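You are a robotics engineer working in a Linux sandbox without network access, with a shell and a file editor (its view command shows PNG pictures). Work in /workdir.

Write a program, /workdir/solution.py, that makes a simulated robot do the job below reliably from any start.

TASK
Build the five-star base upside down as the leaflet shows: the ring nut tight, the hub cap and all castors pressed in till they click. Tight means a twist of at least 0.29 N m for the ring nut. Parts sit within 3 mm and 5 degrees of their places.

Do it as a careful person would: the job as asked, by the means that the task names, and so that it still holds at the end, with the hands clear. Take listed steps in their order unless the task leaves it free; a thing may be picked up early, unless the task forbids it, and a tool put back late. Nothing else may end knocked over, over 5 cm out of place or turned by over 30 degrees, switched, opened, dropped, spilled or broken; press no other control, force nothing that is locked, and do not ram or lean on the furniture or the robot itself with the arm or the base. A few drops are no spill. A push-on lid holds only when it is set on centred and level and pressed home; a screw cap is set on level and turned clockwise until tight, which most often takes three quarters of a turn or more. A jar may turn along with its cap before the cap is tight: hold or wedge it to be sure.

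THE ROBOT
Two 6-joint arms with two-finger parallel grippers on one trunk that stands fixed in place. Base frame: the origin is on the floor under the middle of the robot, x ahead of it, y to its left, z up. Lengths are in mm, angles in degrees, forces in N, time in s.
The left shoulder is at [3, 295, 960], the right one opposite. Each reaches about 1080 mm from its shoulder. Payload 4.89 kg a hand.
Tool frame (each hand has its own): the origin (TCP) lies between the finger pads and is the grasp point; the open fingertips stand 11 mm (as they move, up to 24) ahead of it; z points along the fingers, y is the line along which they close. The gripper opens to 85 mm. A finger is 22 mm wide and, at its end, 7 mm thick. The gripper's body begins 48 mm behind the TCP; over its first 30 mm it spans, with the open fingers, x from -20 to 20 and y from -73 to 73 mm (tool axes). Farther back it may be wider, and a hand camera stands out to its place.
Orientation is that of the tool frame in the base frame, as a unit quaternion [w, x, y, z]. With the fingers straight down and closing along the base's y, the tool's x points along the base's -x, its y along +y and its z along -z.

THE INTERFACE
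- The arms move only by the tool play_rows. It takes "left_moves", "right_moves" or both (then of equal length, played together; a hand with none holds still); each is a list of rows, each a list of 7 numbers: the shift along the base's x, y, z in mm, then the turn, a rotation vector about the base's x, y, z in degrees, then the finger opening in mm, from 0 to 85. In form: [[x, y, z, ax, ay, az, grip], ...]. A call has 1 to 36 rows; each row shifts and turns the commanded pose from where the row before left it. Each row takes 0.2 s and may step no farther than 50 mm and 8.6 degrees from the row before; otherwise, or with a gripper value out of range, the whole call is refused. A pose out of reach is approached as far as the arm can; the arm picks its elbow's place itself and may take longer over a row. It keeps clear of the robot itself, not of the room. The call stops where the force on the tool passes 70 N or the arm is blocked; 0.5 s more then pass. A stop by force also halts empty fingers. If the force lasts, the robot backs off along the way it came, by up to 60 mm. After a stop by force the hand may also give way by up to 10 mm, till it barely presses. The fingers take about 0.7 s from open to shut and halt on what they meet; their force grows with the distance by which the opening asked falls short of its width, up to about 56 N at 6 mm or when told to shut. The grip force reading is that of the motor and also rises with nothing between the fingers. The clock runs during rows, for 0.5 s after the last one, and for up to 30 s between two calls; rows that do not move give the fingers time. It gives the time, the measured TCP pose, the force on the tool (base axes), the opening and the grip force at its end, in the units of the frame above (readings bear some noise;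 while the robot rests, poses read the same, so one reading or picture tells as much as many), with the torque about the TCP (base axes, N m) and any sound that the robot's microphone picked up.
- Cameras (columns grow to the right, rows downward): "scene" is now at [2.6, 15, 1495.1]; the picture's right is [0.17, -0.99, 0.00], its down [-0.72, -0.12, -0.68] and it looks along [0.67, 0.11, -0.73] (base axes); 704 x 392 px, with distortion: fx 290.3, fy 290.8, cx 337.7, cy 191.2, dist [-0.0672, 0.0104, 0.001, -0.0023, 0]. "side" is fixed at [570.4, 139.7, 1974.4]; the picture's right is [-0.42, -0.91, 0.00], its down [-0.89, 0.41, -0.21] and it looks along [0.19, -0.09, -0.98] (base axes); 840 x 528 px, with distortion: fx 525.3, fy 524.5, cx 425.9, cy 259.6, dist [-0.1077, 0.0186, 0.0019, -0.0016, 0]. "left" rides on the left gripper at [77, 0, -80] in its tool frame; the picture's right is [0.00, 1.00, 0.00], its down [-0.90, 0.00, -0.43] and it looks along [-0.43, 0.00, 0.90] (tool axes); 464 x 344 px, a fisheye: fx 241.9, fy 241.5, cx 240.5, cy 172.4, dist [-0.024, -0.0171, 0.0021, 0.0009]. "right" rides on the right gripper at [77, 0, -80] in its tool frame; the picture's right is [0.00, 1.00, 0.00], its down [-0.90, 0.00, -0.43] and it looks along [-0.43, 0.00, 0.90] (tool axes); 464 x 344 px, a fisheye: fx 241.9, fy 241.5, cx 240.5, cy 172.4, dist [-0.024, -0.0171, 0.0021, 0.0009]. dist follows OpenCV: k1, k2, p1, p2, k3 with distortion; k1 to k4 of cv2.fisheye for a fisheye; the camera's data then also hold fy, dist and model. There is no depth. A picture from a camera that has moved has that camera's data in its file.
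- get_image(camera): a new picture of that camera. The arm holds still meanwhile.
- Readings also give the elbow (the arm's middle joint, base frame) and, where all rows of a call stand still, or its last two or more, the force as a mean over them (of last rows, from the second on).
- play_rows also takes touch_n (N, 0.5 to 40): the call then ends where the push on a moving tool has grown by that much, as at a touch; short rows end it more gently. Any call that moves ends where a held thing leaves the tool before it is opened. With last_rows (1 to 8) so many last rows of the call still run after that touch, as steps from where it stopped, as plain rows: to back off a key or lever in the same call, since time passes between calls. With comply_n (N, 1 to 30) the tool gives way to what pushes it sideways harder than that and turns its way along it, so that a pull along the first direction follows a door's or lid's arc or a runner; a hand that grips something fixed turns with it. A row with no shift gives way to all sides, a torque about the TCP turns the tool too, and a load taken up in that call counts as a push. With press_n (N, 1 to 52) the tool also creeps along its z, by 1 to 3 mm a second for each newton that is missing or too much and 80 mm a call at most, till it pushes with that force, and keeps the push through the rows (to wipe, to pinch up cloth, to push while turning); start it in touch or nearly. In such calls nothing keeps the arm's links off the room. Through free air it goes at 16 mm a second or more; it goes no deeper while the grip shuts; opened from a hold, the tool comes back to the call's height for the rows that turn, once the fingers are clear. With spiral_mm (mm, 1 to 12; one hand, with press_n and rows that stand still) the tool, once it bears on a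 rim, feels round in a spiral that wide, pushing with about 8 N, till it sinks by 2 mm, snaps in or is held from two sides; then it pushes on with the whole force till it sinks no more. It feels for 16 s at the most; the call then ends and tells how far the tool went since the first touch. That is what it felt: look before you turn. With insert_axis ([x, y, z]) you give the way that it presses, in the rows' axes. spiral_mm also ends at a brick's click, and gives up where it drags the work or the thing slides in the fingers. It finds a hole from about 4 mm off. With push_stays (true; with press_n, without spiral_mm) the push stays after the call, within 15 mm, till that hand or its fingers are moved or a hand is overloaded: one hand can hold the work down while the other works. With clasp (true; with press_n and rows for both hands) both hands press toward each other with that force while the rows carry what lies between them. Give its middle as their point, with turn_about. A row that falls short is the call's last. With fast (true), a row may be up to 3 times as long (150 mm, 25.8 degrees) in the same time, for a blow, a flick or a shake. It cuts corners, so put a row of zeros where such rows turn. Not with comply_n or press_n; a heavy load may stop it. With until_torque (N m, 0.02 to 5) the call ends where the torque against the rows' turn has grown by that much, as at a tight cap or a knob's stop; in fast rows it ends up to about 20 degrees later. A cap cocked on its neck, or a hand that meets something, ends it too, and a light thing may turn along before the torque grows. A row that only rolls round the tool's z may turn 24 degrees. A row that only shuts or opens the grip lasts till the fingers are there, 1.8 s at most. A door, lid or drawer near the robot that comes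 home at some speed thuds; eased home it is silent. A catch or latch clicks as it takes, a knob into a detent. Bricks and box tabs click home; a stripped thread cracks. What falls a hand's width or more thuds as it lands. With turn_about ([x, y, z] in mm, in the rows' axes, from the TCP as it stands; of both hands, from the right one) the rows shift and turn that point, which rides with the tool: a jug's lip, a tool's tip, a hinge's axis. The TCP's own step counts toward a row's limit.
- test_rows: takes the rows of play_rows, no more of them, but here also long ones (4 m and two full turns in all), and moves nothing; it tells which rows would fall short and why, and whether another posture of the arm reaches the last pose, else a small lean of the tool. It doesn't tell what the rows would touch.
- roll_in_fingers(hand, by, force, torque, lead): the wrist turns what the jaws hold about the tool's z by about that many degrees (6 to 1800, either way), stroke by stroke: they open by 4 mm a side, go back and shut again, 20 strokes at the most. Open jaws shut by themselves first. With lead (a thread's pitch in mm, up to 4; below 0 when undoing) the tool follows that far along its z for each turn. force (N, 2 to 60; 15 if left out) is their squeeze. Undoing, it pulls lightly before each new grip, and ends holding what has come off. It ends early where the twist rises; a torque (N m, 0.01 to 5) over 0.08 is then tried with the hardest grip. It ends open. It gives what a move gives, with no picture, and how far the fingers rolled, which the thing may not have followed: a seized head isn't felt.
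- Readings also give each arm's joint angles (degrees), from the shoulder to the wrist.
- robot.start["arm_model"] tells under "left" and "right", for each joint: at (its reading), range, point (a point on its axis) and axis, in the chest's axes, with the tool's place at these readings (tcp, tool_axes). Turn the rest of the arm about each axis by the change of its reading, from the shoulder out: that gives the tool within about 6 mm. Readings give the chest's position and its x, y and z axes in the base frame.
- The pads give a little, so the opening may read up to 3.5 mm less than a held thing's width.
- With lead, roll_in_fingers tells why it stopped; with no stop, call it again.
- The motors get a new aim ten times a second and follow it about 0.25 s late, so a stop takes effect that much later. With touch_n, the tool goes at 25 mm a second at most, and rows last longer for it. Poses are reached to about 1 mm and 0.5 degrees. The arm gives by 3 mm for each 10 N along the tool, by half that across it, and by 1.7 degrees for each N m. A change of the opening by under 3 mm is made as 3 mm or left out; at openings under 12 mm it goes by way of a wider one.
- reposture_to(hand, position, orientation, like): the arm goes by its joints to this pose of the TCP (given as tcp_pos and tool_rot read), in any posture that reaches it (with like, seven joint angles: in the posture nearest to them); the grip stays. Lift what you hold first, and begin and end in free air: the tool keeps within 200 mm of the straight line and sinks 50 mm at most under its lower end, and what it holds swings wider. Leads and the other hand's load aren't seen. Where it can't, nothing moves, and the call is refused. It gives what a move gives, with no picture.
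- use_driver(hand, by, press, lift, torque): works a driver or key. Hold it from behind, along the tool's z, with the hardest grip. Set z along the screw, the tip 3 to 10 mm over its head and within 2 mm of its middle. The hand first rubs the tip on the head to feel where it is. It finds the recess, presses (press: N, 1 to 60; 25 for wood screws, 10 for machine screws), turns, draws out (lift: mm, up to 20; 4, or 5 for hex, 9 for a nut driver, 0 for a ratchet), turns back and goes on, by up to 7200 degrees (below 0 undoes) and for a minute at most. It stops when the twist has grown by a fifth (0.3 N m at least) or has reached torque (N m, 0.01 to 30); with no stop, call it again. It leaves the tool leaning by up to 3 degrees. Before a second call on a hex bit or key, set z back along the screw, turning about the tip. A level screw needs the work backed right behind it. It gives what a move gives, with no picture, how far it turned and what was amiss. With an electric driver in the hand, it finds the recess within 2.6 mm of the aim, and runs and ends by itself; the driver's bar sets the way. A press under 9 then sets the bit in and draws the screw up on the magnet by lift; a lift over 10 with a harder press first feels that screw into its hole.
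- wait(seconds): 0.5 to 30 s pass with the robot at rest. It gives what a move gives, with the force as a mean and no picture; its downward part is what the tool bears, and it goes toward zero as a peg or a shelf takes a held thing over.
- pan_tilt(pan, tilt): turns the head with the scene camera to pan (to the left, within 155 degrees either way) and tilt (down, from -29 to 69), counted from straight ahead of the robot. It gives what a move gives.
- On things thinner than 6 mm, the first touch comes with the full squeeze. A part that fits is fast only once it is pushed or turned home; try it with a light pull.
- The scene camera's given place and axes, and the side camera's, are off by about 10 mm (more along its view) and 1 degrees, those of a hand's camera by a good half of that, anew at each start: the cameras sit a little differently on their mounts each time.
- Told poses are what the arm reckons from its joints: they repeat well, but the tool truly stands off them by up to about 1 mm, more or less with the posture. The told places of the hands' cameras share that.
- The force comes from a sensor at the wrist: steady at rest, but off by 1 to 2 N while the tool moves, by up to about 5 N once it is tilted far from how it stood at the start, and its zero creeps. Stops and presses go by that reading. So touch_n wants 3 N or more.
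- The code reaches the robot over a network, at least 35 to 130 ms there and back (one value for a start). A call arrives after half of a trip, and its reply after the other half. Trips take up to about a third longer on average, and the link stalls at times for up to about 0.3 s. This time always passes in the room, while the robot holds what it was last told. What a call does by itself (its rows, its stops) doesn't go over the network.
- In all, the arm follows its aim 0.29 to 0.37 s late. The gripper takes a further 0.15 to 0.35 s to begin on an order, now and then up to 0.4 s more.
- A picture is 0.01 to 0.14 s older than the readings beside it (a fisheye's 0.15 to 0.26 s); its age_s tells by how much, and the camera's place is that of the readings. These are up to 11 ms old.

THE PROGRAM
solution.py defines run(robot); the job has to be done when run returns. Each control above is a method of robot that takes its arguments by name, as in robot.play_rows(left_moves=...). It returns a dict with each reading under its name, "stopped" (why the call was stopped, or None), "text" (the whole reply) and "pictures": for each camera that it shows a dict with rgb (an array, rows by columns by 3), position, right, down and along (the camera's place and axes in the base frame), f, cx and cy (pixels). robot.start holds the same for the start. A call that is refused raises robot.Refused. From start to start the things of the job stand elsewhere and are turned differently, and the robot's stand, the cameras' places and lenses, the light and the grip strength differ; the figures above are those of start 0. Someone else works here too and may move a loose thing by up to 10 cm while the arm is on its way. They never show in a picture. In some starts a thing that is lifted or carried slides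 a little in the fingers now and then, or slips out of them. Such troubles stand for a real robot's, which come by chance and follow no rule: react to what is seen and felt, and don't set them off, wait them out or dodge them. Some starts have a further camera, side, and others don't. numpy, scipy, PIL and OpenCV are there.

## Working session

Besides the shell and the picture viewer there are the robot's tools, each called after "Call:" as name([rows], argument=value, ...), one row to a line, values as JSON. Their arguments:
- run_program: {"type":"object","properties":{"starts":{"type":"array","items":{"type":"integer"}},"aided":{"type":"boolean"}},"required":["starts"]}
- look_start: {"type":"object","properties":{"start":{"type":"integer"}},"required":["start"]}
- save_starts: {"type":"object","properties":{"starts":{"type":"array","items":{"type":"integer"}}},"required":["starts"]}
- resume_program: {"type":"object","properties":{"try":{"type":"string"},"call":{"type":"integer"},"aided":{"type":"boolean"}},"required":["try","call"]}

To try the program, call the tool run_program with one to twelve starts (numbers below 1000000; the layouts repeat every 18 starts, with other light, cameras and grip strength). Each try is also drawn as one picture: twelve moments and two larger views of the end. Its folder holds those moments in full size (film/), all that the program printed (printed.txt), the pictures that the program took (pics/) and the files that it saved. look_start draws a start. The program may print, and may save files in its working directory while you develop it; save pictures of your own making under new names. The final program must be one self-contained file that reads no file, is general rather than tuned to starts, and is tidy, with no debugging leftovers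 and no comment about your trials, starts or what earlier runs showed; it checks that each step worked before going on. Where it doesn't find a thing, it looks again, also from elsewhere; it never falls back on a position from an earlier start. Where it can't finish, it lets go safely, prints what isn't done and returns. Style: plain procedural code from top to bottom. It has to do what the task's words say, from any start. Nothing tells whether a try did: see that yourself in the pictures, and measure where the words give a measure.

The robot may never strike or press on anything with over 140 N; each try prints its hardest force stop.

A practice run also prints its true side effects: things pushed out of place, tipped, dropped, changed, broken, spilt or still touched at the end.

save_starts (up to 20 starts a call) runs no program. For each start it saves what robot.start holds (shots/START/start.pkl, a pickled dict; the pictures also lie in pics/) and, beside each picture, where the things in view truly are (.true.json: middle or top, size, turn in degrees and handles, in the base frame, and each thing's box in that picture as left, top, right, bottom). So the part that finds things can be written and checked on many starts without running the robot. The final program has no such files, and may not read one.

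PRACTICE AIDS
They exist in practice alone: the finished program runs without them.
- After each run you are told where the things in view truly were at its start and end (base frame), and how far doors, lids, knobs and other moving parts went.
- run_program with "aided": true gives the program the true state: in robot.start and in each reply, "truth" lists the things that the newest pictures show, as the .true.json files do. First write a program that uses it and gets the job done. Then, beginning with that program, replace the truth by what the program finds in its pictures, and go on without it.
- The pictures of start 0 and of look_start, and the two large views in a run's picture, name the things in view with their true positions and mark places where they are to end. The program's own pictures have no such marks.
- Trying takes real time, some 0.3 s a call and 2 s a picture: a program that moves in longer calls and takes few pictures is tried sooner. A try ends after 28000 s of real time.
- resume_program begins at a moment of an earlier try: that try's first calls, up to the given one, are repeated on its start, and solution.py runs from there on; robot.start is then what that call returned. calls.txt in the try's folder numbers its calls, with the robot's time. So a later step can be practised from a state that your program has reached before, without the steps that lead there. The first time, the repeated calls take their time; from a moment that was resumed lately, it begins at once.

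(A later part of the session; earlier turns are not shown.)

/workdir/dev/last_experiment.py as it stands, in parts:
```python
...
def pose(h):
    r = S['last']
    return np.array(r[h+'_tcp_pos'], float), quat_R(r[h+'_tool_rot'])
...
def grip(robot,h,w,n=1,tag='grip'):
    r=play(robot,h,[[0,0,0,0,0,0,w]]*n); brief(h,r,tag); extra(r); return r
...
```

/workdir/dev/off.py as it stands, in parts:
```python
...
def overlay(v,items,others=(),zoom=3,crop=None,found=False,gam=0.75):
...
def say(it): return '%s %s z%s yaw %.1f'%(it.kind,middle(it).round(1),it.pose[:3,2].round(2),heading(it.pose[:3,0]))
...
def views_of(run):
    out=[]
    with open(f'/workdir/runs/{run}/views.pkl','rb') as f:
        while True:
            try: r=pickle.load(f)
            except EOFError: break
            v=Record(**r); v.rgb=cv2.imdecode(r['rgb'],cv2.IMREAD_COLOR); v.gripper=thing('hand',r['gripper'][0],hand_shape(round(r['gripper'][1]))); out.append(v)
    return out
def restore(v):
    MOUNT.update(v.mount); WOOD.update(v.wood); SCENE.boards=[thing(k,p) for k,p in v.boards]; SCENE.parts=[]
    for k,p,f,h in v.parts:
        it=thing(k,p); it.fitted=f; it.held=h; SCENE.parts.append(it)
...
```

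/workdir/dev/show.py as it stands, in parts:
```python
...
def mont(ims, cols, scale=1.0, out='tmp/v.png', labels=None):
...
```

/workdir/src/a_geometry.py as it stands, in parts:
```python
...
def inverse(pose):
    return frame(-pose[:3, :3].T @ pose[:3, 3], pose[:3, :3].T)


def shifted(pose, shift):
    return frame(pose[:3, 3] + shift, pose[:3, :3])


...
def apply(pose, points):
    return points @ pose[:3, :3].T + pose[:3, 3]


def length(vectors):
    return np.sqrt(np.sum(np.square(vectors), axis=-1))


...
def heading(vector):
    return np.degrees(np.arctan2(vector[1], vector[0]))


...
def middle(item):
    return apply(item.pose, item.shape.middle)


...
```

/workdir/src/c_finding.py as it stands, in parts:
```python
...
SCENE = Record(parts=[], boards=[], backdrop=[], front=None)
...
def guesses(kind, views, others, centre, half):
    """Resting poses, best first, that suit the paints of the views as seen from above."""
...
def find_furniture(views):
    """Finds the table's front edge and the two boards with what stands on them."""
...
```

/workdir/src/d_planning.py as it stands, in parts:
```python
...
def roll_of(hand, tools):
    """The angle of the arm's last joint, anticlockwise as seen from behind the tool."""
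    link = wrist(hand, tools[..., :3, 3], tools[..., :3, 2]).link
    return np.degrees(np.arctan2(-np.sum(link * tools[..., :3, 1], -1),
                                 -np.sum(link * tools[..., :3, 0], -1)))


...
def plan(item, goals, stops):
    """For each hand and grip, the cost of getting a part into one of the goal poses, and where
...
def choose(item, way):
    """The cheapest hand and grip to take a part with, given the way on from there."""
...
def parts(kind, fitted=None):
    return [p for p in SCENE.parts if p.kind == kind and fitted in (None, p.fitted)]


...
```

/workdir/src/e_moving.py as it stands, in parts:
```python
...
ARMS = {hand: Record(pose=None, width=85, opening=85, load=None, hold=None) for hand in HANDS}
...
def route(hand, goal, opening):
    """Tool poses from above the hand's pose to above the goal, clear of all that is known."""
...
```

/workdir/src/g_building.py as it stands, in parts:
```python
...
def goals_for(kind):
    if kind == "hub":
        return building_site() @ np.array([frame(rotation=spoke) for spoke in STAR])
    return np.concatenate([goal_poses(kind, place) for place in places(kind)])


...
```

View /workdir/tmp/v.png

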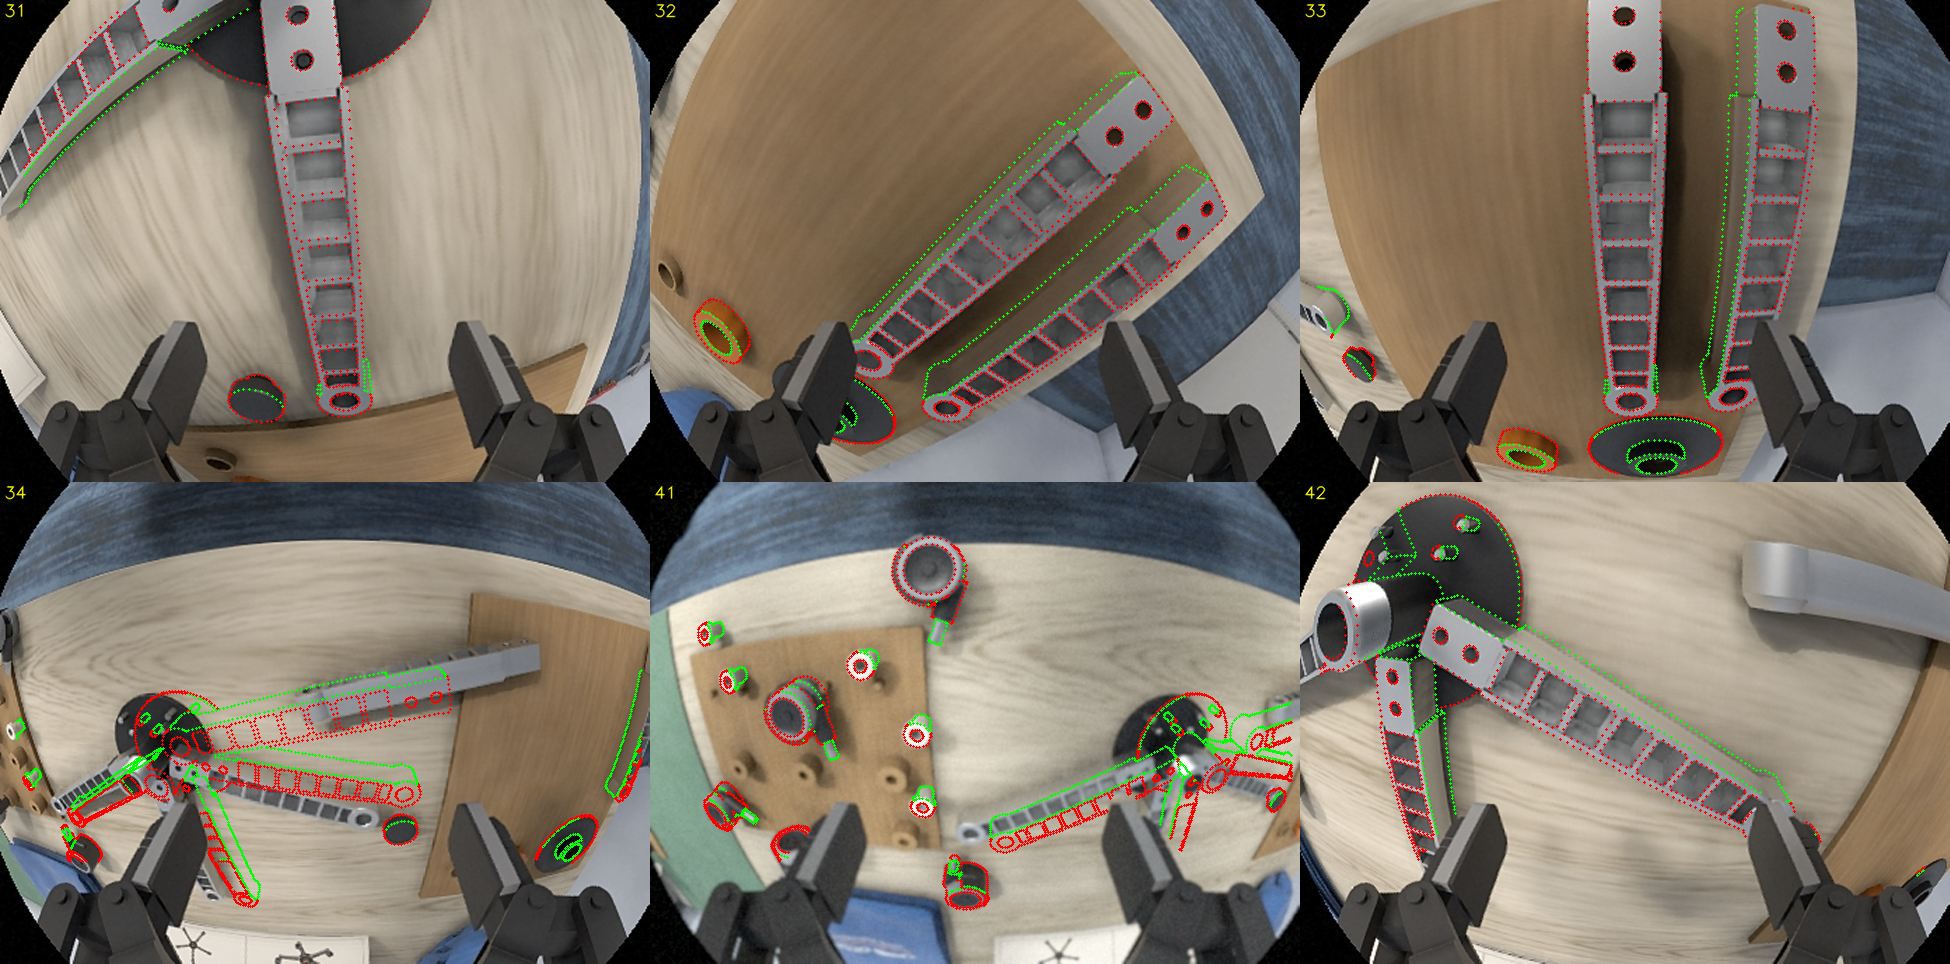

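```bash
cd /workdir; python3 -c "
exec(open('dev/off.py').read())
V=views_of('010_start12'); restore(V[17]); ims=[overlay(V[i],SCENE.parts,zoom=1.3) for i in (2,3)]
V=views_of('010_start14'); restore(V[17]); ims+=[overlay(V[i],SCENE.parts,zoom=1.3) for i in (2,3)]
mont(ims,2)
find_furniture(V[:8]); print([b.pose[:3,3] for b in SCENE.boards]); [print(say(p)) for p in SCENE.parts]
for g in guesses('leg',V[:8],SCENE.parts,(780,140),(370,800))[:5]: print(g)
"; grep -v '   \. \|   view' runs/010_start12/log.txt | cut -c1-200 | head -48
```

```text
[array([853., 711., 740.]), array([ 808., -148.,  740.])]
hub [920.7 256.2 776.7] z[0. 0. 1.] yaw 34.3
plate [983.1 795.2 757.9] z[0. 0. 1.] yaw 2.7
leg [772.2 773.8 764. ] z[ 0. -0.  1.] yaw 0.1
leg [773.4 587.8 764. ] z[0. 0. 1.] yaw 0.1
leg [773.  649.6 764. ] z[ 0. -0.  1.] yaw -0.0
leg [772.6 711.8 763.9] z[ 0. -0.  1.] yaw 0.1
castor [775.3 -53.1 769.7] z[-0.08  1.   -0.01] yaw 4.9
castor [ 828.8 -315.3  766.4] z[-0.38 -0.89 -0.24] yaw 158.2
castor [967.6  69.2 761.5] z[-0.89 -0.46 -0.  ] yaw 117.6
castor [964.  -23.6 765.9] z[ 0.03 -1.    0.01] yaw -178.2
castor [ 750.2 -116.3  770. ] z[0.46 0.89 0.  ] yaw -27.4
nut [983.5 678.2 757.9] z[0. 0. 1.] yaw -3.7
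bush [ 655.8 -118.5  753.6] z[-0. -0.  1.] yaw -0.0
bush [ 904.2 -276.4  762.6] z[-0. -0.  1.] yaw -0.1
bush [677.4  66.1 753.6] z[-0.  0.  1.] yaw 0.4
bush [ 751.1 -296.3  762.6] z[-0.  0.  1.] yaw -0.1
bush [650.3  11.2 753.6] z[-0. -0.  1.] yaw 1.4
cap [968.3 534.  754. ] z[-0. -0.  1.] yaw -0.1
namespace(score=np.float32(0.5931645), lean=0, yaw=90, spot=array([ 540., -410.,  740.]))
namespace(score=np.float32(0.5885519), lean=0, yaw=270, spot=array([ 540., -380.,  740.]))
namespace(score=np.float32(0.5862292), lean=0, yaw=270, spot=array([ 540., -415.,  740.]))
namespace(score=np.float32(0.5823754), lean=0, yaw=90, spot=array([ 540., -375.,  740.]))
namespace(score=np.float32(0.5784363), lean=0, yaw=275, spot=array([ 540., -415.,  740.]))
  36.6 calibrated right 4 0.82 hub [902.1 236.8 776.7] z[-0. -0.  1.] yaw 23.1 [-3.6  2.8 -9. ] [-0.3 -0.  -0.1]
  53.3 calibrated left 4 0.86 hub [901.7 237.4 776.7] z[-0. -0.  1.] yaw 23.7 [-0.1 -1.   4. ] [-0.3 -0.2 -0.8]
  53.3 stock 0 {'hub': 1, 'plate': 1, 'leg': 4, 'castor': 5, 'nut': 1, 'bush': 5, 'cap': 1}
  92.9 stock 1 {'hub': 1, 'plate': 1, 'leg': 4, 'castor': 5, 'nut': 1, 'bush': 5, 'cap': 1}
 120.9 stock 2 {'hub': 1, 'plate': 1, 'leg': 4, 'castor': 5, 'nut': 1, 'bush': 5, 'cap': 1}
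 120.9 choice left 0.0 True hub [901.8 237.5 776.7] z[ 0. -0.  1.] yaw 23.5
 135.2 inspect 0.83 hub [901.4 237.2 776.7] z[-0. -0.  1.] yaw 23.7 moved [-0.4 -0.3  0. ] [-0.  -0.   0.2]
 135.2 pick left 0.0 True 115
 152.7 inspect 0.84 hub [801.  292.2 776.7] z[-0. -0.  1.] yaw 6.6 moved [-0.1  0.4 -0.2] [-0.2  0.3  2.7]
 152.7 choice left 0.0 True leg [773.6 588.5 764. ] z[ 0. -0.  1.] yaw 0.1
 158.5 inspect 0.84 leg [773.9 588.3 763.9] z[-0. -0.  1.] yaw 0.3 moved [ 0.3 -0.5 -0. ] [ 0.  -0.   0.2]
 158.5 pick left 0.0 True 0
 168.5 hold 0.87 moved [-0.   0.6  0.4] [0.4 0.  0. ]
 168.5 base 0.81 moved [-0.3 -0.6  0. ] [0.  0.  0.1]
 168.5 carrier 0.81 moved [ 0. -0.  0.] [ 0.  0. -0.]
 174.0 left -0.3 [-0.4 -0.5]
 178.2 base 0.81 moved [-0.1 -0.6  0. ] [-0. -0. -0.]
 178.2 confirm 0.9 moved [-0.4 -0.3  0.1] [-0.1  0.   0. ]
 178.2 choice left 0.2 True leg [773.3 650.4 764. ] z[ 0. -0.  1.] yaw 0.1
 183.9 inspect 0.83 leg [773.8 650.4 764. ] z[-0. -0.  1.] yaw 0.3 moved [ 0.5 -0.5  0. ] [ 0.  -0.   0.3]
 183.9 pick left 0.2 True 0
 193.3 hold 0.9 moved [0.2 0.1 0.6] [ 0.1 -0.1 -0. ]
 193.3 base 0.88 moved [-0.2  0.9  0. ] [0.  0.  0.2]
 193.3 carrier 0.75 moved [-0.1 -0.   0. ] [ 0.   0.  -0.4]
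 199.2 left -0.3 [0.1 0.2]
 202.3 base 0.89 moved [-0.6  0.7 -0. ] [ 0.   0.  -0.2]
 202.3 confirm 0.93 moved [ 0.4  0.  -0.4] [-0.  -0.   0.3]
 202.3 choice left 0.2 True leg [773.1 712.6 763.9] z[ 0. -0.  1.] yaw 0.1
 208.5 inspect 0.81 leg [773.8 712.6 763.9] z[-0. -0.  1.] yaw 0.3 moved [ 0.7 -0.4 -0. ] [ 0.  -0.   0.2]
 208.5 pick left 0.2 True 0
 217.5 hold 0.83 moved [-0.6  0.6  0.2] [0.1 0.1 0.3]
 217.5 base 0.85 moved [ 1.6 -0.6 -0. ] [-0.   0.  -0.1]
 217.5 carrier 0.75 moved [0.1 0.1 0. ] [-0.  -0.   0.3]
 223.3 left -0.0 [ 0.3 -0.1]
 227.5 base 0.87 moved [ 0.2 -0.8 -0. ] [-0.   0.   0.2]
 227.5 confirm 0.81 moved [ 0.6 -0.  -0.3] [ 0.1  0.  -0.2]
 227.5 choice left 0.7 True leg [772.7 774.7 763.9] z[ 0. -0.  1.] yaw 0.1
 233.0 inspect 0.84 leg [773.6 774.6 763.9] z[-0. -0.  1.] yaw 0.4 moved [ 0.9 -0.6 -0. ] [ 0.  -0.   0.2]
 233.0 pick left 0.7 True 0
 242.6 hold 0.93 moved [ 0.5  0.2 -0.2] [-0.1  0.1  0.2]
 242.6 base 0.91 moved [-1.   1.6 -0. ] [ 0.  -0.   0.1]
 242.6 carrier 0.84 moved [-0.  -0.1  0. ] [ 0.  -0.  -0.3]
 248.3 left -0.1 [0.7 0.1]
 251.6 base 0.85 moved [ 0.5  0.9 -0. ] [ 0.  -0.  -0.3]
 251.6 confirm 0.99 moved [-0.  -0.  -0.3] [-0.   0.2  0.6]
 251.6 MISHAP no loose leg is in sight
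 275.6 base 0.76 moved [-0.9 -1.9 -0. ] [0.  0.  0.1]
 275.6 stock 0 {'hub': 1, 'plate': 1, 'leg': 4, 'castor': 5, 'nut': 1, 'bush': 5, 'cap': 1}
```

View /workdir/tmp/v.png

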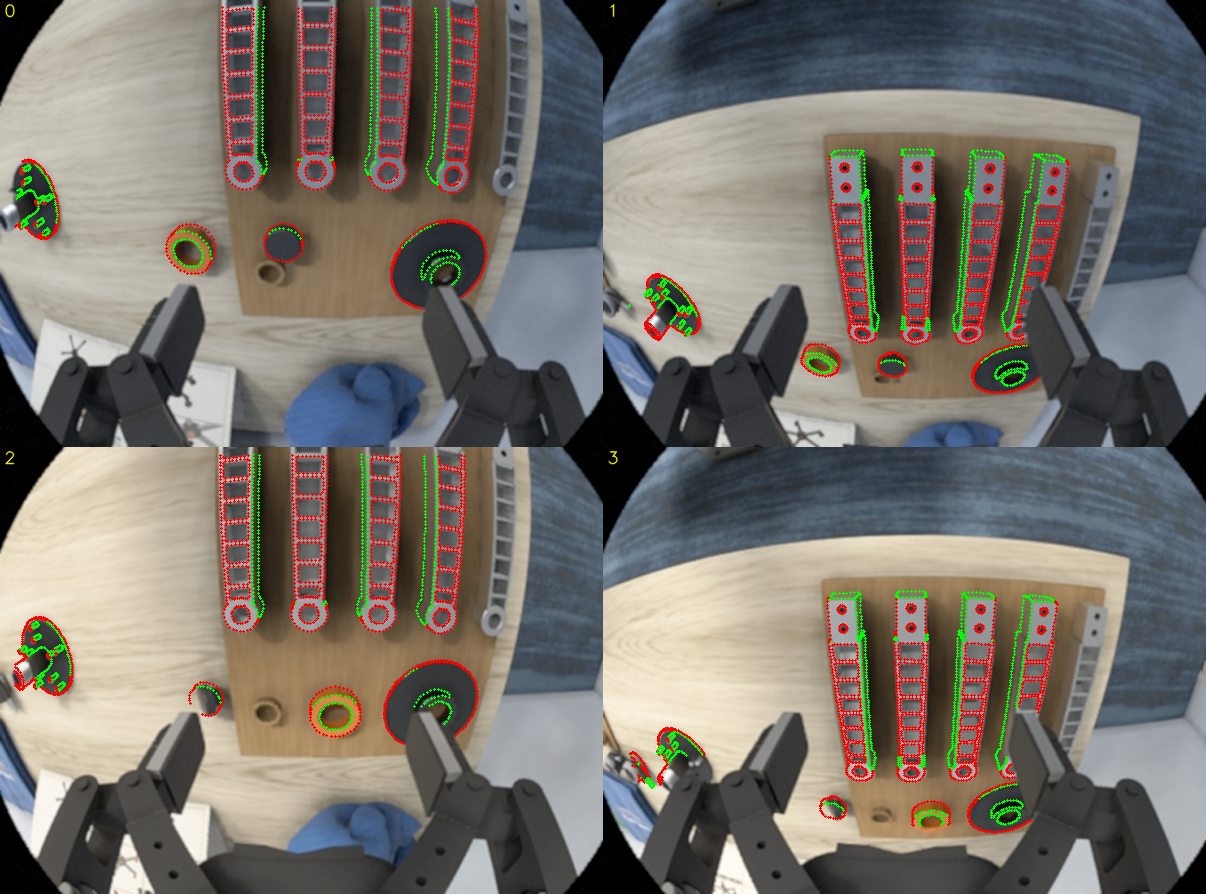

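```bash
cd /workdir; grep -v '   \. \|   view' runs/010_start15/log.txt | cut -c1-170 | sed -n '44,200p'
```

```text
 184.1 choice left 2.1 True leg [702.1 696.4 763.9] z[ 0. -0.  1.] yaw 0.2
 190.5 inspect 0.87 leg [702.3 696.  763.9] z[0. 0. 1.] yaw 0.6 moved [ 0.2 -1.2 -0. ] [-0.  -0.   0.4]
 190.5 pick left 2.1 True 4
 201.5 hold 0.76 moved [-0.5 -0.8 -0.2] [-0.3  0.  -0.4]
 201.5 base 0.86 moved [ 1.4 -0.9 -0. ] [-0.  0.  0.]
 201.5 carrier 0.79 moved [0.3 0.2 0. ] [-0.  0. -0.]
 207.0 left -0.2 [0.2 0. ]
 210.2 base 0.87 moved [ 0.4  0.8 -0. ] [-0. -0.  0.]
 210.2 confirm 0.85 moved [ 0.1 -0.7 -0.1] [-0.3  0.2 -0.4]
 210.2 choice left 0.9 True plate [913.5 656.  758. ] z[ 0. -0.  1.] yaw 0.8
 217.2 inspect 0.92 plate [913.7 654.3 757.9] z[-0. -0.  1.] yaw 1.0 moved [ 0.2 -1.6 -0. ] [ 0.  -0.   0.3]
 217.2 pick left 0.9 True 0
 226.1 hold 0.83 moved [ 0.4  0.8 -0.1] [-0.4 -0.3 -0. ]
 226.1 base 0.89 moved [-1.7 -1.6 -0. ] [ 0. -0. -0.]
 226.1 carrier 0.95 moved [-0.2  0.1  0. ] [ 0. -0.  0.]
 233.2 left 0.1 [0.6 0.3]
 236.8 base 0.87 moved [ 0.8  0.2 -0. ] [ 0.  -0.  -0.2]
 236.8 confirm 0.9 moved [0.1 0.5 0.2] [ 0.1  0.  -0.1]
 236.8 choice left 0.0 True nut [897.2 367.4 748.9] z[ 0. -0.  1.] yaw -4.6
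 242.1 inspect 0.73 nut [896.1 366.  748.9] z[ 0. -0.  1.] yaw -6.1 moved [-1.1 -1.5  0. ] [ 0.  -0.  -1.5]
 242.1 pick left 0.0 True 0
 250.1 hold 0.46 moved [1.6 0.1 0.5] [0.  0.3 0. ]
 250.1 base 0.83 moved [-0.9 -0.3 -0. ] [ 0.  -0.   0.1]
 250.1 carrier 0.88 moved [ 0.1  0.  -0. ] [-0. -0.  0.]
 254.8 left 2.0 [ 0.2 -0.4]
 257.8 base 0.86 moved [ 0.7  0.1 -0. ] [ 0.  -0.  -0.1]
 257.8 confirm 0.79 moved [-0.6 -0.1  0.1] [ 0.  -0.1  0. ]
 269.7 stroke 312 None
 281.3 stroke 624 None
 298.7 stroke 933 None
 311.4 stroke 1083 stopped in row 18 (left hand): the torque grew by the amount asked; the commanded pose is now the measured one
 318.7 choice left 0.0 True cap [869.5 527.7 759.5] z[-0.  0.  1.] yaw -0.2
 323.9 inspect 0.87 cap [868.9 526.  759.5] z[-0.  0.  1.] yaw -0.2 moved [-0.6 -1.7 -0. ] [ 0. -0.  0.]
 323.9 pick left 0.0 True 0
 332.2 hold 0.68 moved [0.2 0.  0.1] [-0.   0.2 -0. ]
 332.2 base 0.86 moved [-0.3 -0.2 -0. ] [ 0. -0.  0.]
 332.2 carrier 0.82 moved [-0.2 -0.1  0. ] [0. 0. 0.]
 342.6 left 1.8 [-2.  -1.1]
 348.0 base 0.87 moved [-1.6 -0.9 -0. ] [ 0.  -0.  -0.1]
 348.0 confirm 0.86 moved [-0.6  0.4 -0. ] [-0. -0.  0.]
 348.0 choice right 0.0 True bush [ 626.3 -430.1  762.6] z[ 0. -0.  1.] yaw -0.2
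 358.4 inspect 0.87 bush [ 626.5 -430.4  762.6] z[-0. -0.  1.] yaw 0.1 moved [ 0.2 -0.3 -0. ] [-0.  -0.   0.3]
 358.4 pick right 0.0 True 0
 367.1 hold 0.79 moved [ 0.2 -0.2  0. ] [-0.1 -0.3 -0. ]
 367.1 base 0.66 moved [ 0.2 -1.7  0. ] [ 0.   0.  -0.5]
 367.1 carrier 0.7 moved [ 0.2 -0.4  0. ] [ 0.  -0.  -0.1]
 383.3 left 4.8 [-4.1  3.1]
 386.9 base 0.83 moved [-1.   0.1  0. ] [ 0.   0.  -0.9]
 386.9 confirm 0.95 moved [0.1 0.5 0. ] [-0. -0.  0.]
 386.9 choice right 0.0 True bush [ 697.4 -242.9  762.6] z[ 0. -0.  1.] yaw -0.1
 394.1 inspect 0.86 bush [ 697.7 -243.3  762.6] z[-0.  0.  1.] yaw 0.1 moved [ 0.3 -0.4 -0. ] [-0.  -0.   0.2]
 394.1 pick right 0.0 True 0
 403.1 hold 0.77 moved [0.5 0.1 0.1] [ 0.  -0.2  0. ]
 403.1 base 0.82 moved [ 0.  -1.1 -0. ] [-0. -0.  0.]
 403.1 carrier 0.9 moved [ 0.1  0.4 -0. ] [0.  0.  0.2]
 407.8 left 3.8 [0.5 0.2]
 411.4 base 0.82 moved [ 0.5  0.3 -0. ] [-0.  -0.  -0.1]
 411.4 confirm 0.95 moved [-0. -0. -0.] [0. 0. 0.]
 411.4 choice right 0.2 True bush [ 787.1 -151.8  762.6] z[0. 0. 1.] yaw 0.3
 418.7 inspect 0.85 bush [ 787.7 -152.2  762.6] z[-0.  0.  1.] yaw 0.6 moved [ 0.6 -0.4  0. ] [ 0.  -0.   0.3]
 418.7 pick right 0.2 True 0
 427.0 hold 0.58 moved [ 0.4 -0.2  0.1] [-0.1 -0.1 -0. ]
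 427.0 base 0.78 moved [-1.4 -0.2 -0. ] [-0.  0. -0.]
 427.0 carrier 0.72 moved [ 0. -0.  0.] [0. 0. 0.]
 436.6 left 3.8 [-1.   1.1]
 440.3 base 0.81 moved [-0.1  0.4 -0. ] [-0.   0.   0.1]
 440.3 confirm 0.96 moved [-0.2 -0.1 -0.1] [-0. -0. -0.]
 440.3 choice left 0.9 True bush [751.7 -82.2 753.6] z[0. 0. 1.] yaw 1.0
 451.3 inspect 0.79 bush [754.2 -79.6 750.9] z[-0.02  0.03  1.  ] yaw 0.7 moved [ 2.8  2.2 -2.7] [-1.7 -1.3 -0.3]
 451.3 pick left 0.2 True 0
 460.2 hold 0.79 moved [-0.4  0.1 -0.1] [ 0.  -0.2  0. ]
 460.2 base 0.81 moved [ 3.   0.5 -0. ] [-0.   0.   0.5]
 460.2 carrier 0.85 moved [ 0.2 -0.  -0. ] [ 0.  -0.   0.1]
 468.6 left 4.9 [0.9 0. ]
 472.2 base 0.8 moved [-0.1  0.5 -0. ] [-0.  0. -0.]
 472.2 confirm 0.92 moved [-0.2 -0.6 -0.1] [ 0. -0.  0.]
 472.2 choice left 4.8 True bush [ 688.4 -421.7  762.6] z[-0.  0.  1.] yaw -0.2
 479.1 inspect 0.81 bush [ 690.2 -420.   762.6] z[-0.  0.  1.] yaw -0.3 moved [ 1.8  1.7 -0. ] [ 0.  -0.  -0.2]
 479.1 pick left 4.8 True 6
 491.0 hold 0.52 moved [ 0.1 -0.1 -0. ] [-0. -0. -0.]
 491.0 base 0.77 moved [-2.4 -2.4  0. ] [-0.  -0.  -0.2]
 491.0 carrier 0.95 moved [ 0.6 -0.6  0. ] [-0.   0.   0.4]
 495.8 left 4.7 [ 0.5 -0.3]
 499.6 base 0.83 moved [0.7 0.8 0. ] [ 0. -0. -0.]
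 499.6 confirm 0.93 moved [-0.3 -0.  -0. ] [ 0. -0. -0.]
 499.6 choice right 0.1 True castor [ 748.9 -381.   803.2] z[0.06 0.05 1.  ] yaw -136.6
 512.2 inspect 0.68 castor [ 748.9 -380.7  804.3] z[0.06 0.06 1.  ] yaw -136.3 moved [0.  0.3 1.1] [-0.6  0.2  0.3]
 512.2 pick right 0.1 True 0
 523.0 hold 0.48 moved [ 0.4 -0.4  0.4] [ 0.2  0.1 -0.3]
 523.0 base 0.82 moved [ 0.3  0.5 -0. ] [ 0.  -0.  -0.2]
 523.0 carrier 0.91 moved [-0.2  0.2 -0. ] [0. 0. 0.]
 533.9 left 7.3 [-0.6  0.5]
 536.8 hold 0.52 moved [-0.2 -0.3  0.4] [-0.1 -0.3 -0.2]
 536.8 base 0.8 moved [-0.2  0.1 -0. ] [ 0. -0. -0.]
 536.8 carrier 0.93 moved [0.2 0.1 0. ] [0. 0. 0.]
 547.5 left 7.0 [ 0.1 -0.1]
 550.5 hold 0.58 moved [ 0.1 -0.1 -0. ] [-0.3 -0.5  0. ]
 550.5 base 0.81 moved [-0.1  0.  -0. ] [ 0. -0. -0.]
 550.5 carrier 0.94 moved [-0.   0.1 -0. ] [0. 0. 0.]
 559.6 left 6.8 [0.7 1.9]
 562.6 hold 0.58 moved [ 0.4 -0.2  0.1] [-0.2 -0.8 -0.1]
 562.6 base 0.78 moved [-0.1  0.2 -0. ] [ 0.  -0.  -0.3]
 562.6 carrier 0.93 moved [-0.2 -0.4 -0. ] [0. 0. 0.]
 571.5 left 6.8 [0.9 0.6]
 572.8 MISHAP the castor didn't go into its place
 587.4 base 0.69 moved [ 1.3  1.7 -0. ] [ 0.  -0.   0.3]
 587.4 stock 0 {'hub': 1, 'plate': 1, 'leg': 5, 'castor': 2, 'nut': 1, 'bush': 5, 'cap': 1}
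 615.3 base 0.72 moved [ 0.   0.1 -0. ] [ 0. -0.  0.]
 615.3 stock 1 {'hub': 1, 'plate': 1, 'leg': 5, 'castor': 2, 'nut': 1, 'bush': 5, 'cap': 1}
 633.7 base 0.74 moved [-0.2 -0.4 -0. ] [ 0. -0.  0.]
 633.7 stock 2 {'hub': 1, 'plate': 1, 'leg': 5, 'castor': 3, 'nut': 1, 'bush': 5, 'cap': 1}
 662.8 choice right 0.0 True castor [ 560.1 -559.7  801.5] z[-0.02 -0.01  1.  ] yaw -179.3
 671.4 inspect 0.01 castor [ 544.9 -577.7  803.3] z[-0.1  -0.06  0.99] yaw -179.6 moved [-15.2 -18.    1.8] [ 3.1 -4.8 -0.1]
 676.2 found again castor [ 715.2 -559.2  759.5] z[-0.93  0.35  0.14] yaw 71.5
 676.2 choice right 10.8 False castor [ 715.2 -559.2  759.5] z[-0.93  0.35  0.14] yaw 71.5
 686.4 inspect 0.21 castor [ 713.5 -564.1  762.2] z[-0.83 -0.36  0.42] yaw -66.4 moved [-1.7 -5.   2.7] [170.8   1.2 -54.6]
 695.2 MISHAP the castor isn't where it was
 726.4 base 0.62 moved [-0.3  0.1 -0. ] [ 0.   0.  -0.1]
 726.4 stock 0 {'hub': 1, 'plate': 1, 'leg': 5, 'castor': 5, 'nut': 1, 'bush': 5, 'cap': 1}
 726.4 choice right 0.3 True castor [ 834.5 -296.3  808. ] z[-0.01 -0.04  1.  ] yaw 90.6
 743.5 inspect 0.7 castor [ 834.5 -296.2  808. ] z[-0.   -0.03  1.  ] yaw 90.5 moved [ 0.  0. -0.] [-0.3  0.2 -0.1]
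 743.5 pick right 0.3 True 0
 753.7 hold 0.49 moved [ 0.1 -0.7 -0. ] [-0.1  0.3 -0.3]
 753.7 base 0.82 moved [-0.8 -1.6 -0. ] [-0.   0.  -0.4]
 753.7 carrier 0.91 moved [0.  0.1 0. ] [-0. -0. -0.]
 758.6 left 3.2 [-0.3 -0. ]
 766.2 MISHAP the right hand was held up on its way
 792.5 base 0.61 moved [ 0.3  1.1 -0. ] [0.  0.  0.4]
 792.5 stock 0 {'hub': 1, 'plate': 1, 'leg': 5, 'castor': 4, 'nut': 1, 'bush': 5, 'cap': 1}
 827.0 base 0.6 moved [ 0.1  0.  -0. ] [0. 0. 0.]
 827.0 stock 1 {'hub': 1, 'plate': 1, 'leg': 5, 'castor': 4, 'nut': 1, 'bush': 5, 'cap': 1}
 853.8 base 0.6 moved [-0.  0. -0.] [ 0.  0. -0.]
 853.8 stock 2 {'hub': 1, 'plate': 1, 'leg': 5, 'castor': 4, 'nut': 1, 'bush': 5, 'cap': 1}
 853.8 choice left 5.9 True castor [ 724.2 -116.4  766.9] z[ 0.8   0.58 -0.11] yaw -52.8
 875.2 inspect 0.69 castor [ 726.1 -114.5  765.1] z[ 0.79  0.6  -0.12] yaw -51.5 moved [ 1.8  1.9 -1.8] [-0.3  0.4  1.2]
 875.2 pick left 11.0 False 62
 889.6 choice left 4.0 True castor [634.9 313.9 760.5] z[ 1. -0. -0.] yaw -90.1
 897.0 inspect 0.64 castor [634.3 315.6 761. ] z[ 1.   -0.03  0.  ] yaw -91.8 moved [-0.6  1.7  0.4] [-0.5 -0.1 -1.7]
 897.0 pick left 4.0 True 14
 907.6 MISHAP the castor slipped out of the fingers
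 930.5 base 0.3 moved [-3.2 -1.  -0. ] [0.  0.  1.6]
 930.5 base sought 0.72 hub [732.4 147.4 774.9] z[ 0.01 -0.    1.  ] yaw 162.9
 930.5 stock 0 {'hub': 1, 'plate': 1, 'leg': 5, 'castor': 3, 'nut': 1, 'bush': 5, 'cap': 1}
 970.4 base 0.67 moved [0.7 0.8 0. ] [ 0. -0. -0.]
 970.4 stock 1 {'hub': 1, 'plate': 1, 'leg': 5, 'castor': 4, 'nut': 1, 'bush': 5, 'cap': 1}
 997.9 base 0.67 moved [0. 0. 0.] [ 0. -0.  0.]
 997.9 stock 2 {'hub': 1, 'plate': 1, 'leg': 5, 'castor': 4, 'nut': 1, 'bush': 5, 'cap': 1}
 997.9 choice left 3.9 True castor [610.8 296.2 760.2] z[ 0.93 -0.37  0.03] yaw -111.5
1020.2 inspect 0.68 castor [609.3 296.7 761. ] z[ 0.93 -0.38  0.  ] yaw -112.3 moved [-1.5  0.5  0.8] [-0.3  1.9 -0.7]
1020.2 pick left 4.0 True 14
1031.3 hold 0.17 moved [-0.3  0.3 -0.2] [0.1 0.2 0.2]
1031.3 MISHAP the castor has turned in the fingers
1045.4 base 0.72 moved [-2.  -0.2  0. ] [-0.  -0.   0.2]
1045.4 stock 0 {'hub': 1, 'plate': 1, 'leg': 5, 'castor': 4, 'nut': 1, 'bush': 5, 'cap': 1}
1063.6 base 0.72 moved [-0.   0.2  0. ] [-0. -0.  0.]
1063.6 stock 1 {'hub': 1, 'plate': 1, 'leg': 5, 'castor': 4, 'nut': 1, 'bush': 5, 'cap': 1}
1079.9 base 0.74 moved [ 0.2 -0.5  0. ] [ 0. -0. -0.]
```

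View /workdir/runs/010_start15/film.png

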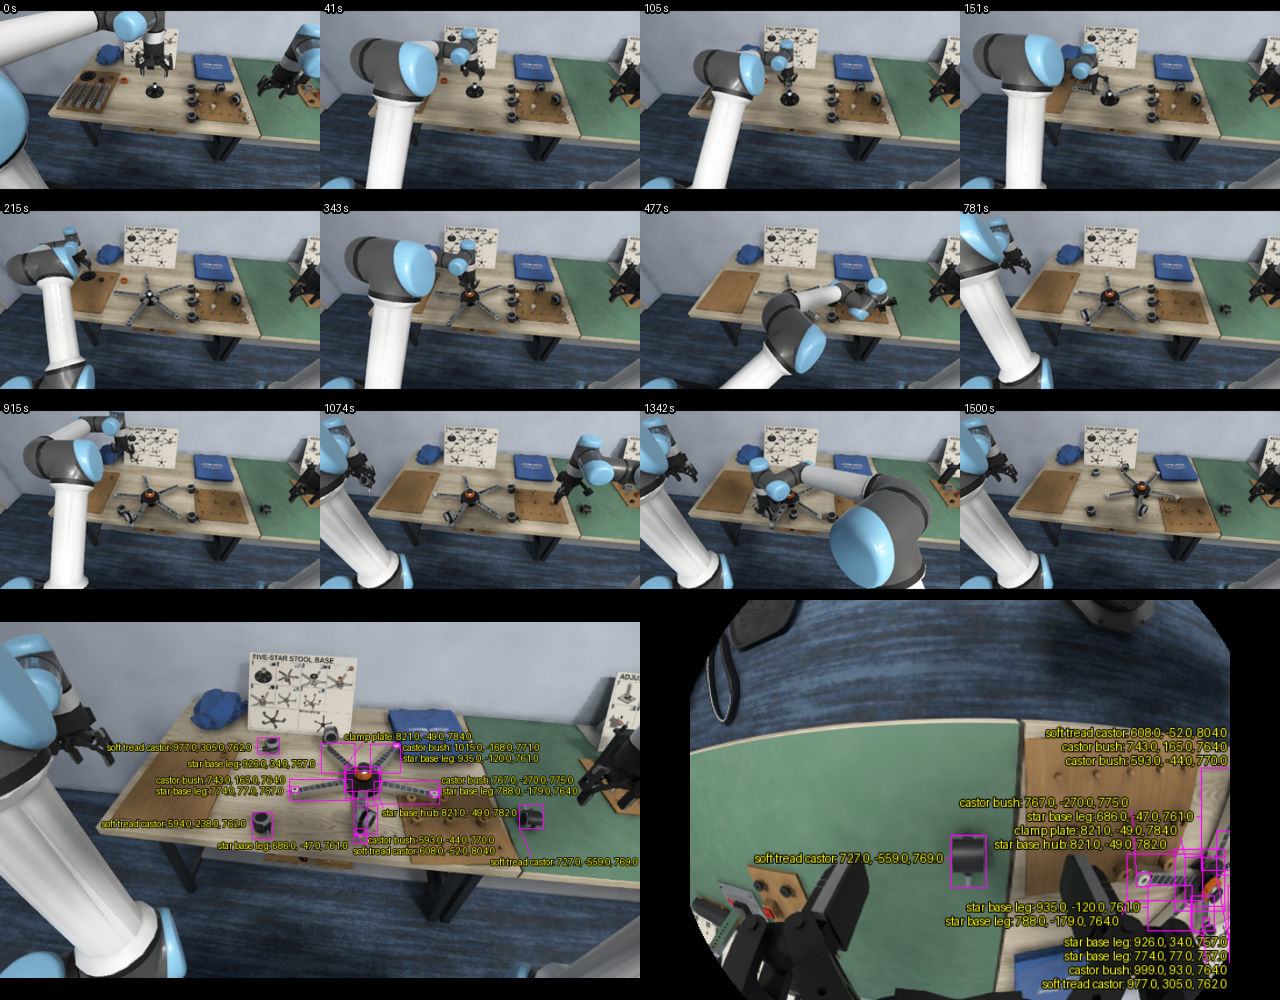

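```bash
cd /workdir; sed -n '/^ 897.0 pick/,/^ 930.5 stock/p' runs/010_start15/log.txt | cut -c1-200 | head -12; grep -n "inspect.*hub" runs/010_start15/log.txt; head -c 1500 runs/010_start13/calls.txt; grep -n "18[6-9]\.[0-9]" runs/010_start13/calls.txt | cut -c1-1500
```

```text
 897.0 pick left 4.0 True 14
 900.5    . l 8 [637.9 315.4 809.1] lean 45 roll -3 F [-2.7  1.7  2. ] Mz 0.24 w 67.2  
 903.1    . l 10 touch_=5 [637.7 315.3 763.6] lean 45 roll -3 F [-2.4  1.7  1.9] Mz 0.24 w 67.2  
 905.2    . l 1 [637.3 315.4 764. ] lean 45 roll -3 F [-2.3  1.7  1.7] Mz 0.24 w 54.1  
 907.6    . l 12 [560.4 275.1 843.9] lean 17 roll -4 F [ 1.4  0.9 -0.6] Mz -0.09 w 0.0 the held thing left the tool; the comman 
 907.6 MISHAP the castor slipped out of the fingers
 909.3    . l 1 [560.8 275.4 844. ] lean 17 roll -4 F [ 2.3  2.4 -0.7] Mz -0.07 w 67.2  
 910.8    . l 4 [560.  275.4 893.8] lean 17 roll -4 F [ 0.9  0.6 -1. ] Mz -0.09 w 67.7  
 912.9    . l 7 [680.2 330.  958.1] lean 0 roll -4 F [ 0.2  0.6 -0.4] Mz 0.0 w 85.2  
 912.9    view 137 left
 914.9    . l 6 [870.3 329.4 958.1] lean 0 roll -3 F [ 0.   0.2 -0.2] Mz -0.01 w 85.2  
 914.9    view 138 left
44:  70.9 inspect 0.83 hub [812.1 128.5 776.7] z[-0. -0.  1.] yaw 68.9 moved [-1.6  0.1  0. ] [ 0.  -0.   0.8]
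56:  87.3 inspect 0.82 hub [738.7 151.9 776.7] z[-0. -0.  1.] yaw 88.0 moved [ 0.3  0.3 -0. ] [0.1 0.3 0.1]
1 2.4 s play_rows
2 4.6 s play_rows
3 4.8 s get_image
4 6.8 s play_rows
5 7.0 s get_image
6 9.4 s play_rows
7 9.6 s get_image
8 11.7 s play_rows
9 11.8 s get_image
10 13.8 s play_rows
11 16.5 s play_rows
12 16.6 s get_image
13 18.6 s play_rows
14 18.8 s get_image
15 21.5 s play_rows
16 21.6 s get_image
17 23.9 s play_rows
18 24.1 s get_image
19 27.9 s play_rows
20 28.0 s get_image
21 30.9 s play_rows
22 31.0 s get_image
23 33.9 s play_rows
24 34.1 s get_image
25 37.0 s play_rows
26 37.1 s get_image
27 42.1 s play_rows
28 45.5 s play_rows
29 45.6 s get_image
30 48.5 s play_rows
31 48.6 s get_image
32 51.5 s play_rows
33 51.6 s get_image
34 54.3 s play_rows
35 54.5 s get_image
36 72.5 s play_rows
37 72.7 s get_image
38 75.2 s play_rows
39 75.3 s get_image
40 77.6 s play_rows
41 80.1 s play_rows
42 81.7 s play_rows
43 84.2 s play_rows
44 86.4 s play_rows
45 87.8 s play_rows
46 90.5 s play_rows
47 90.7 s get_image
48 93.4 s play_rows
49 93.5 s get_image
50 97.1 s play_rows
51 97.3 s get_image
52 99.8 s play_rows
53 100.0 s get_image
54 102.7 s play_rows
55 104.9 s play_rows
56 106.7 s play_rows
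57 110.0 s play_rows
58 110.1 s get_image
59 113.0 s play_rows
60 115.7 s play_rows
61 117.5 s play_rows
62 119.6 s play_rows
63 119.8 s get_image
64 123.2 s play_rows
65 123.4 s get_image
66 125.9 s play_rows
67 126.0 s get_image
68 128.8 s play_rows
69 131.1 s play_rows
70 132.5 s play_rows
71 136.1 s play_rows
72 136.3 s get_image
73 139.2 s play_rows
74 142.3 s play_rows
75 143.7 s pla98:98 186.3 s play_rows
99:99 188.9 s play_rows
```

```bash
cd /workdir; cat > tmp/t20.py <<'EOF'
exec(open('dev/off.py').read())
V=views_of('010_start13'); restore(V[33]); find_furniture(V[:8]); restore(V[33])
item=[p for p in parts('leg',False) if abs(middle(p)[1]-667)<10][0]
goals=goals_for('leg'); way=plan(item,goals,0); c=choose(item,way)
print(c.hand,c.cost,c.target[:3,3],heading(c.target[:3,0]))
arm=ARMS['left']; arm.pose=c.pose@c.grip.pose; arm.width=29; arm.opening=0; arm.load=item; arm.hold=inverse(arm.pose)@item.pose
tool=c.target@inverse(arm.hold); goal=shifted(tool,34.6*Z)
way=route('left',goal,None); hub=parts('hub')[0]
for w in way:
    p=w@arm.hold; pts=apply(p,item.shape.samples[:,0]); print(w[:3,3].round(0),round(heading(p[:3,0])),round(roll_of('left',w)),'leg low',pts[:,2].min().round(0),'gap to column',(length((pts-hub.pose[:3,3])[:,:2]).min()-17).round(0))
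EOF
python3 tmp/t20.py
```

```text
left 0.5387978241624133 [741.71 150.31 740.02] -135.71287733695488
[701. 668. 800.] 0 -33 leg low 767.0 gap to column 463.0
[700. 605. 800.] -15 -42 leg low 767.0 gap to column 369.0
[700. 543. 821.] -29 -52 leg low 788.0 gap to column 275.0
[699. 481. 821.] -44 -62 leg low 788.0 gap to column 183.0
[699. 419. 821.] -60 -72 leg low 788.0 gap to column 97.0
[699. 356. 821.] -75 -81 leg low 788.0 gap to column 30.0
[698. 294. 821.] -90 -91 leg low 788.0 gap to column 37.0
[698. 232. 821.] -106 -101 leg low 788.0 gap to column 50.0
[698. 169. 859.] -121 -111 leg low 826.0 gap to column 25.0
[697. 107. 859.] -136 -120 leg low 826.0 gap to column 7.0
```

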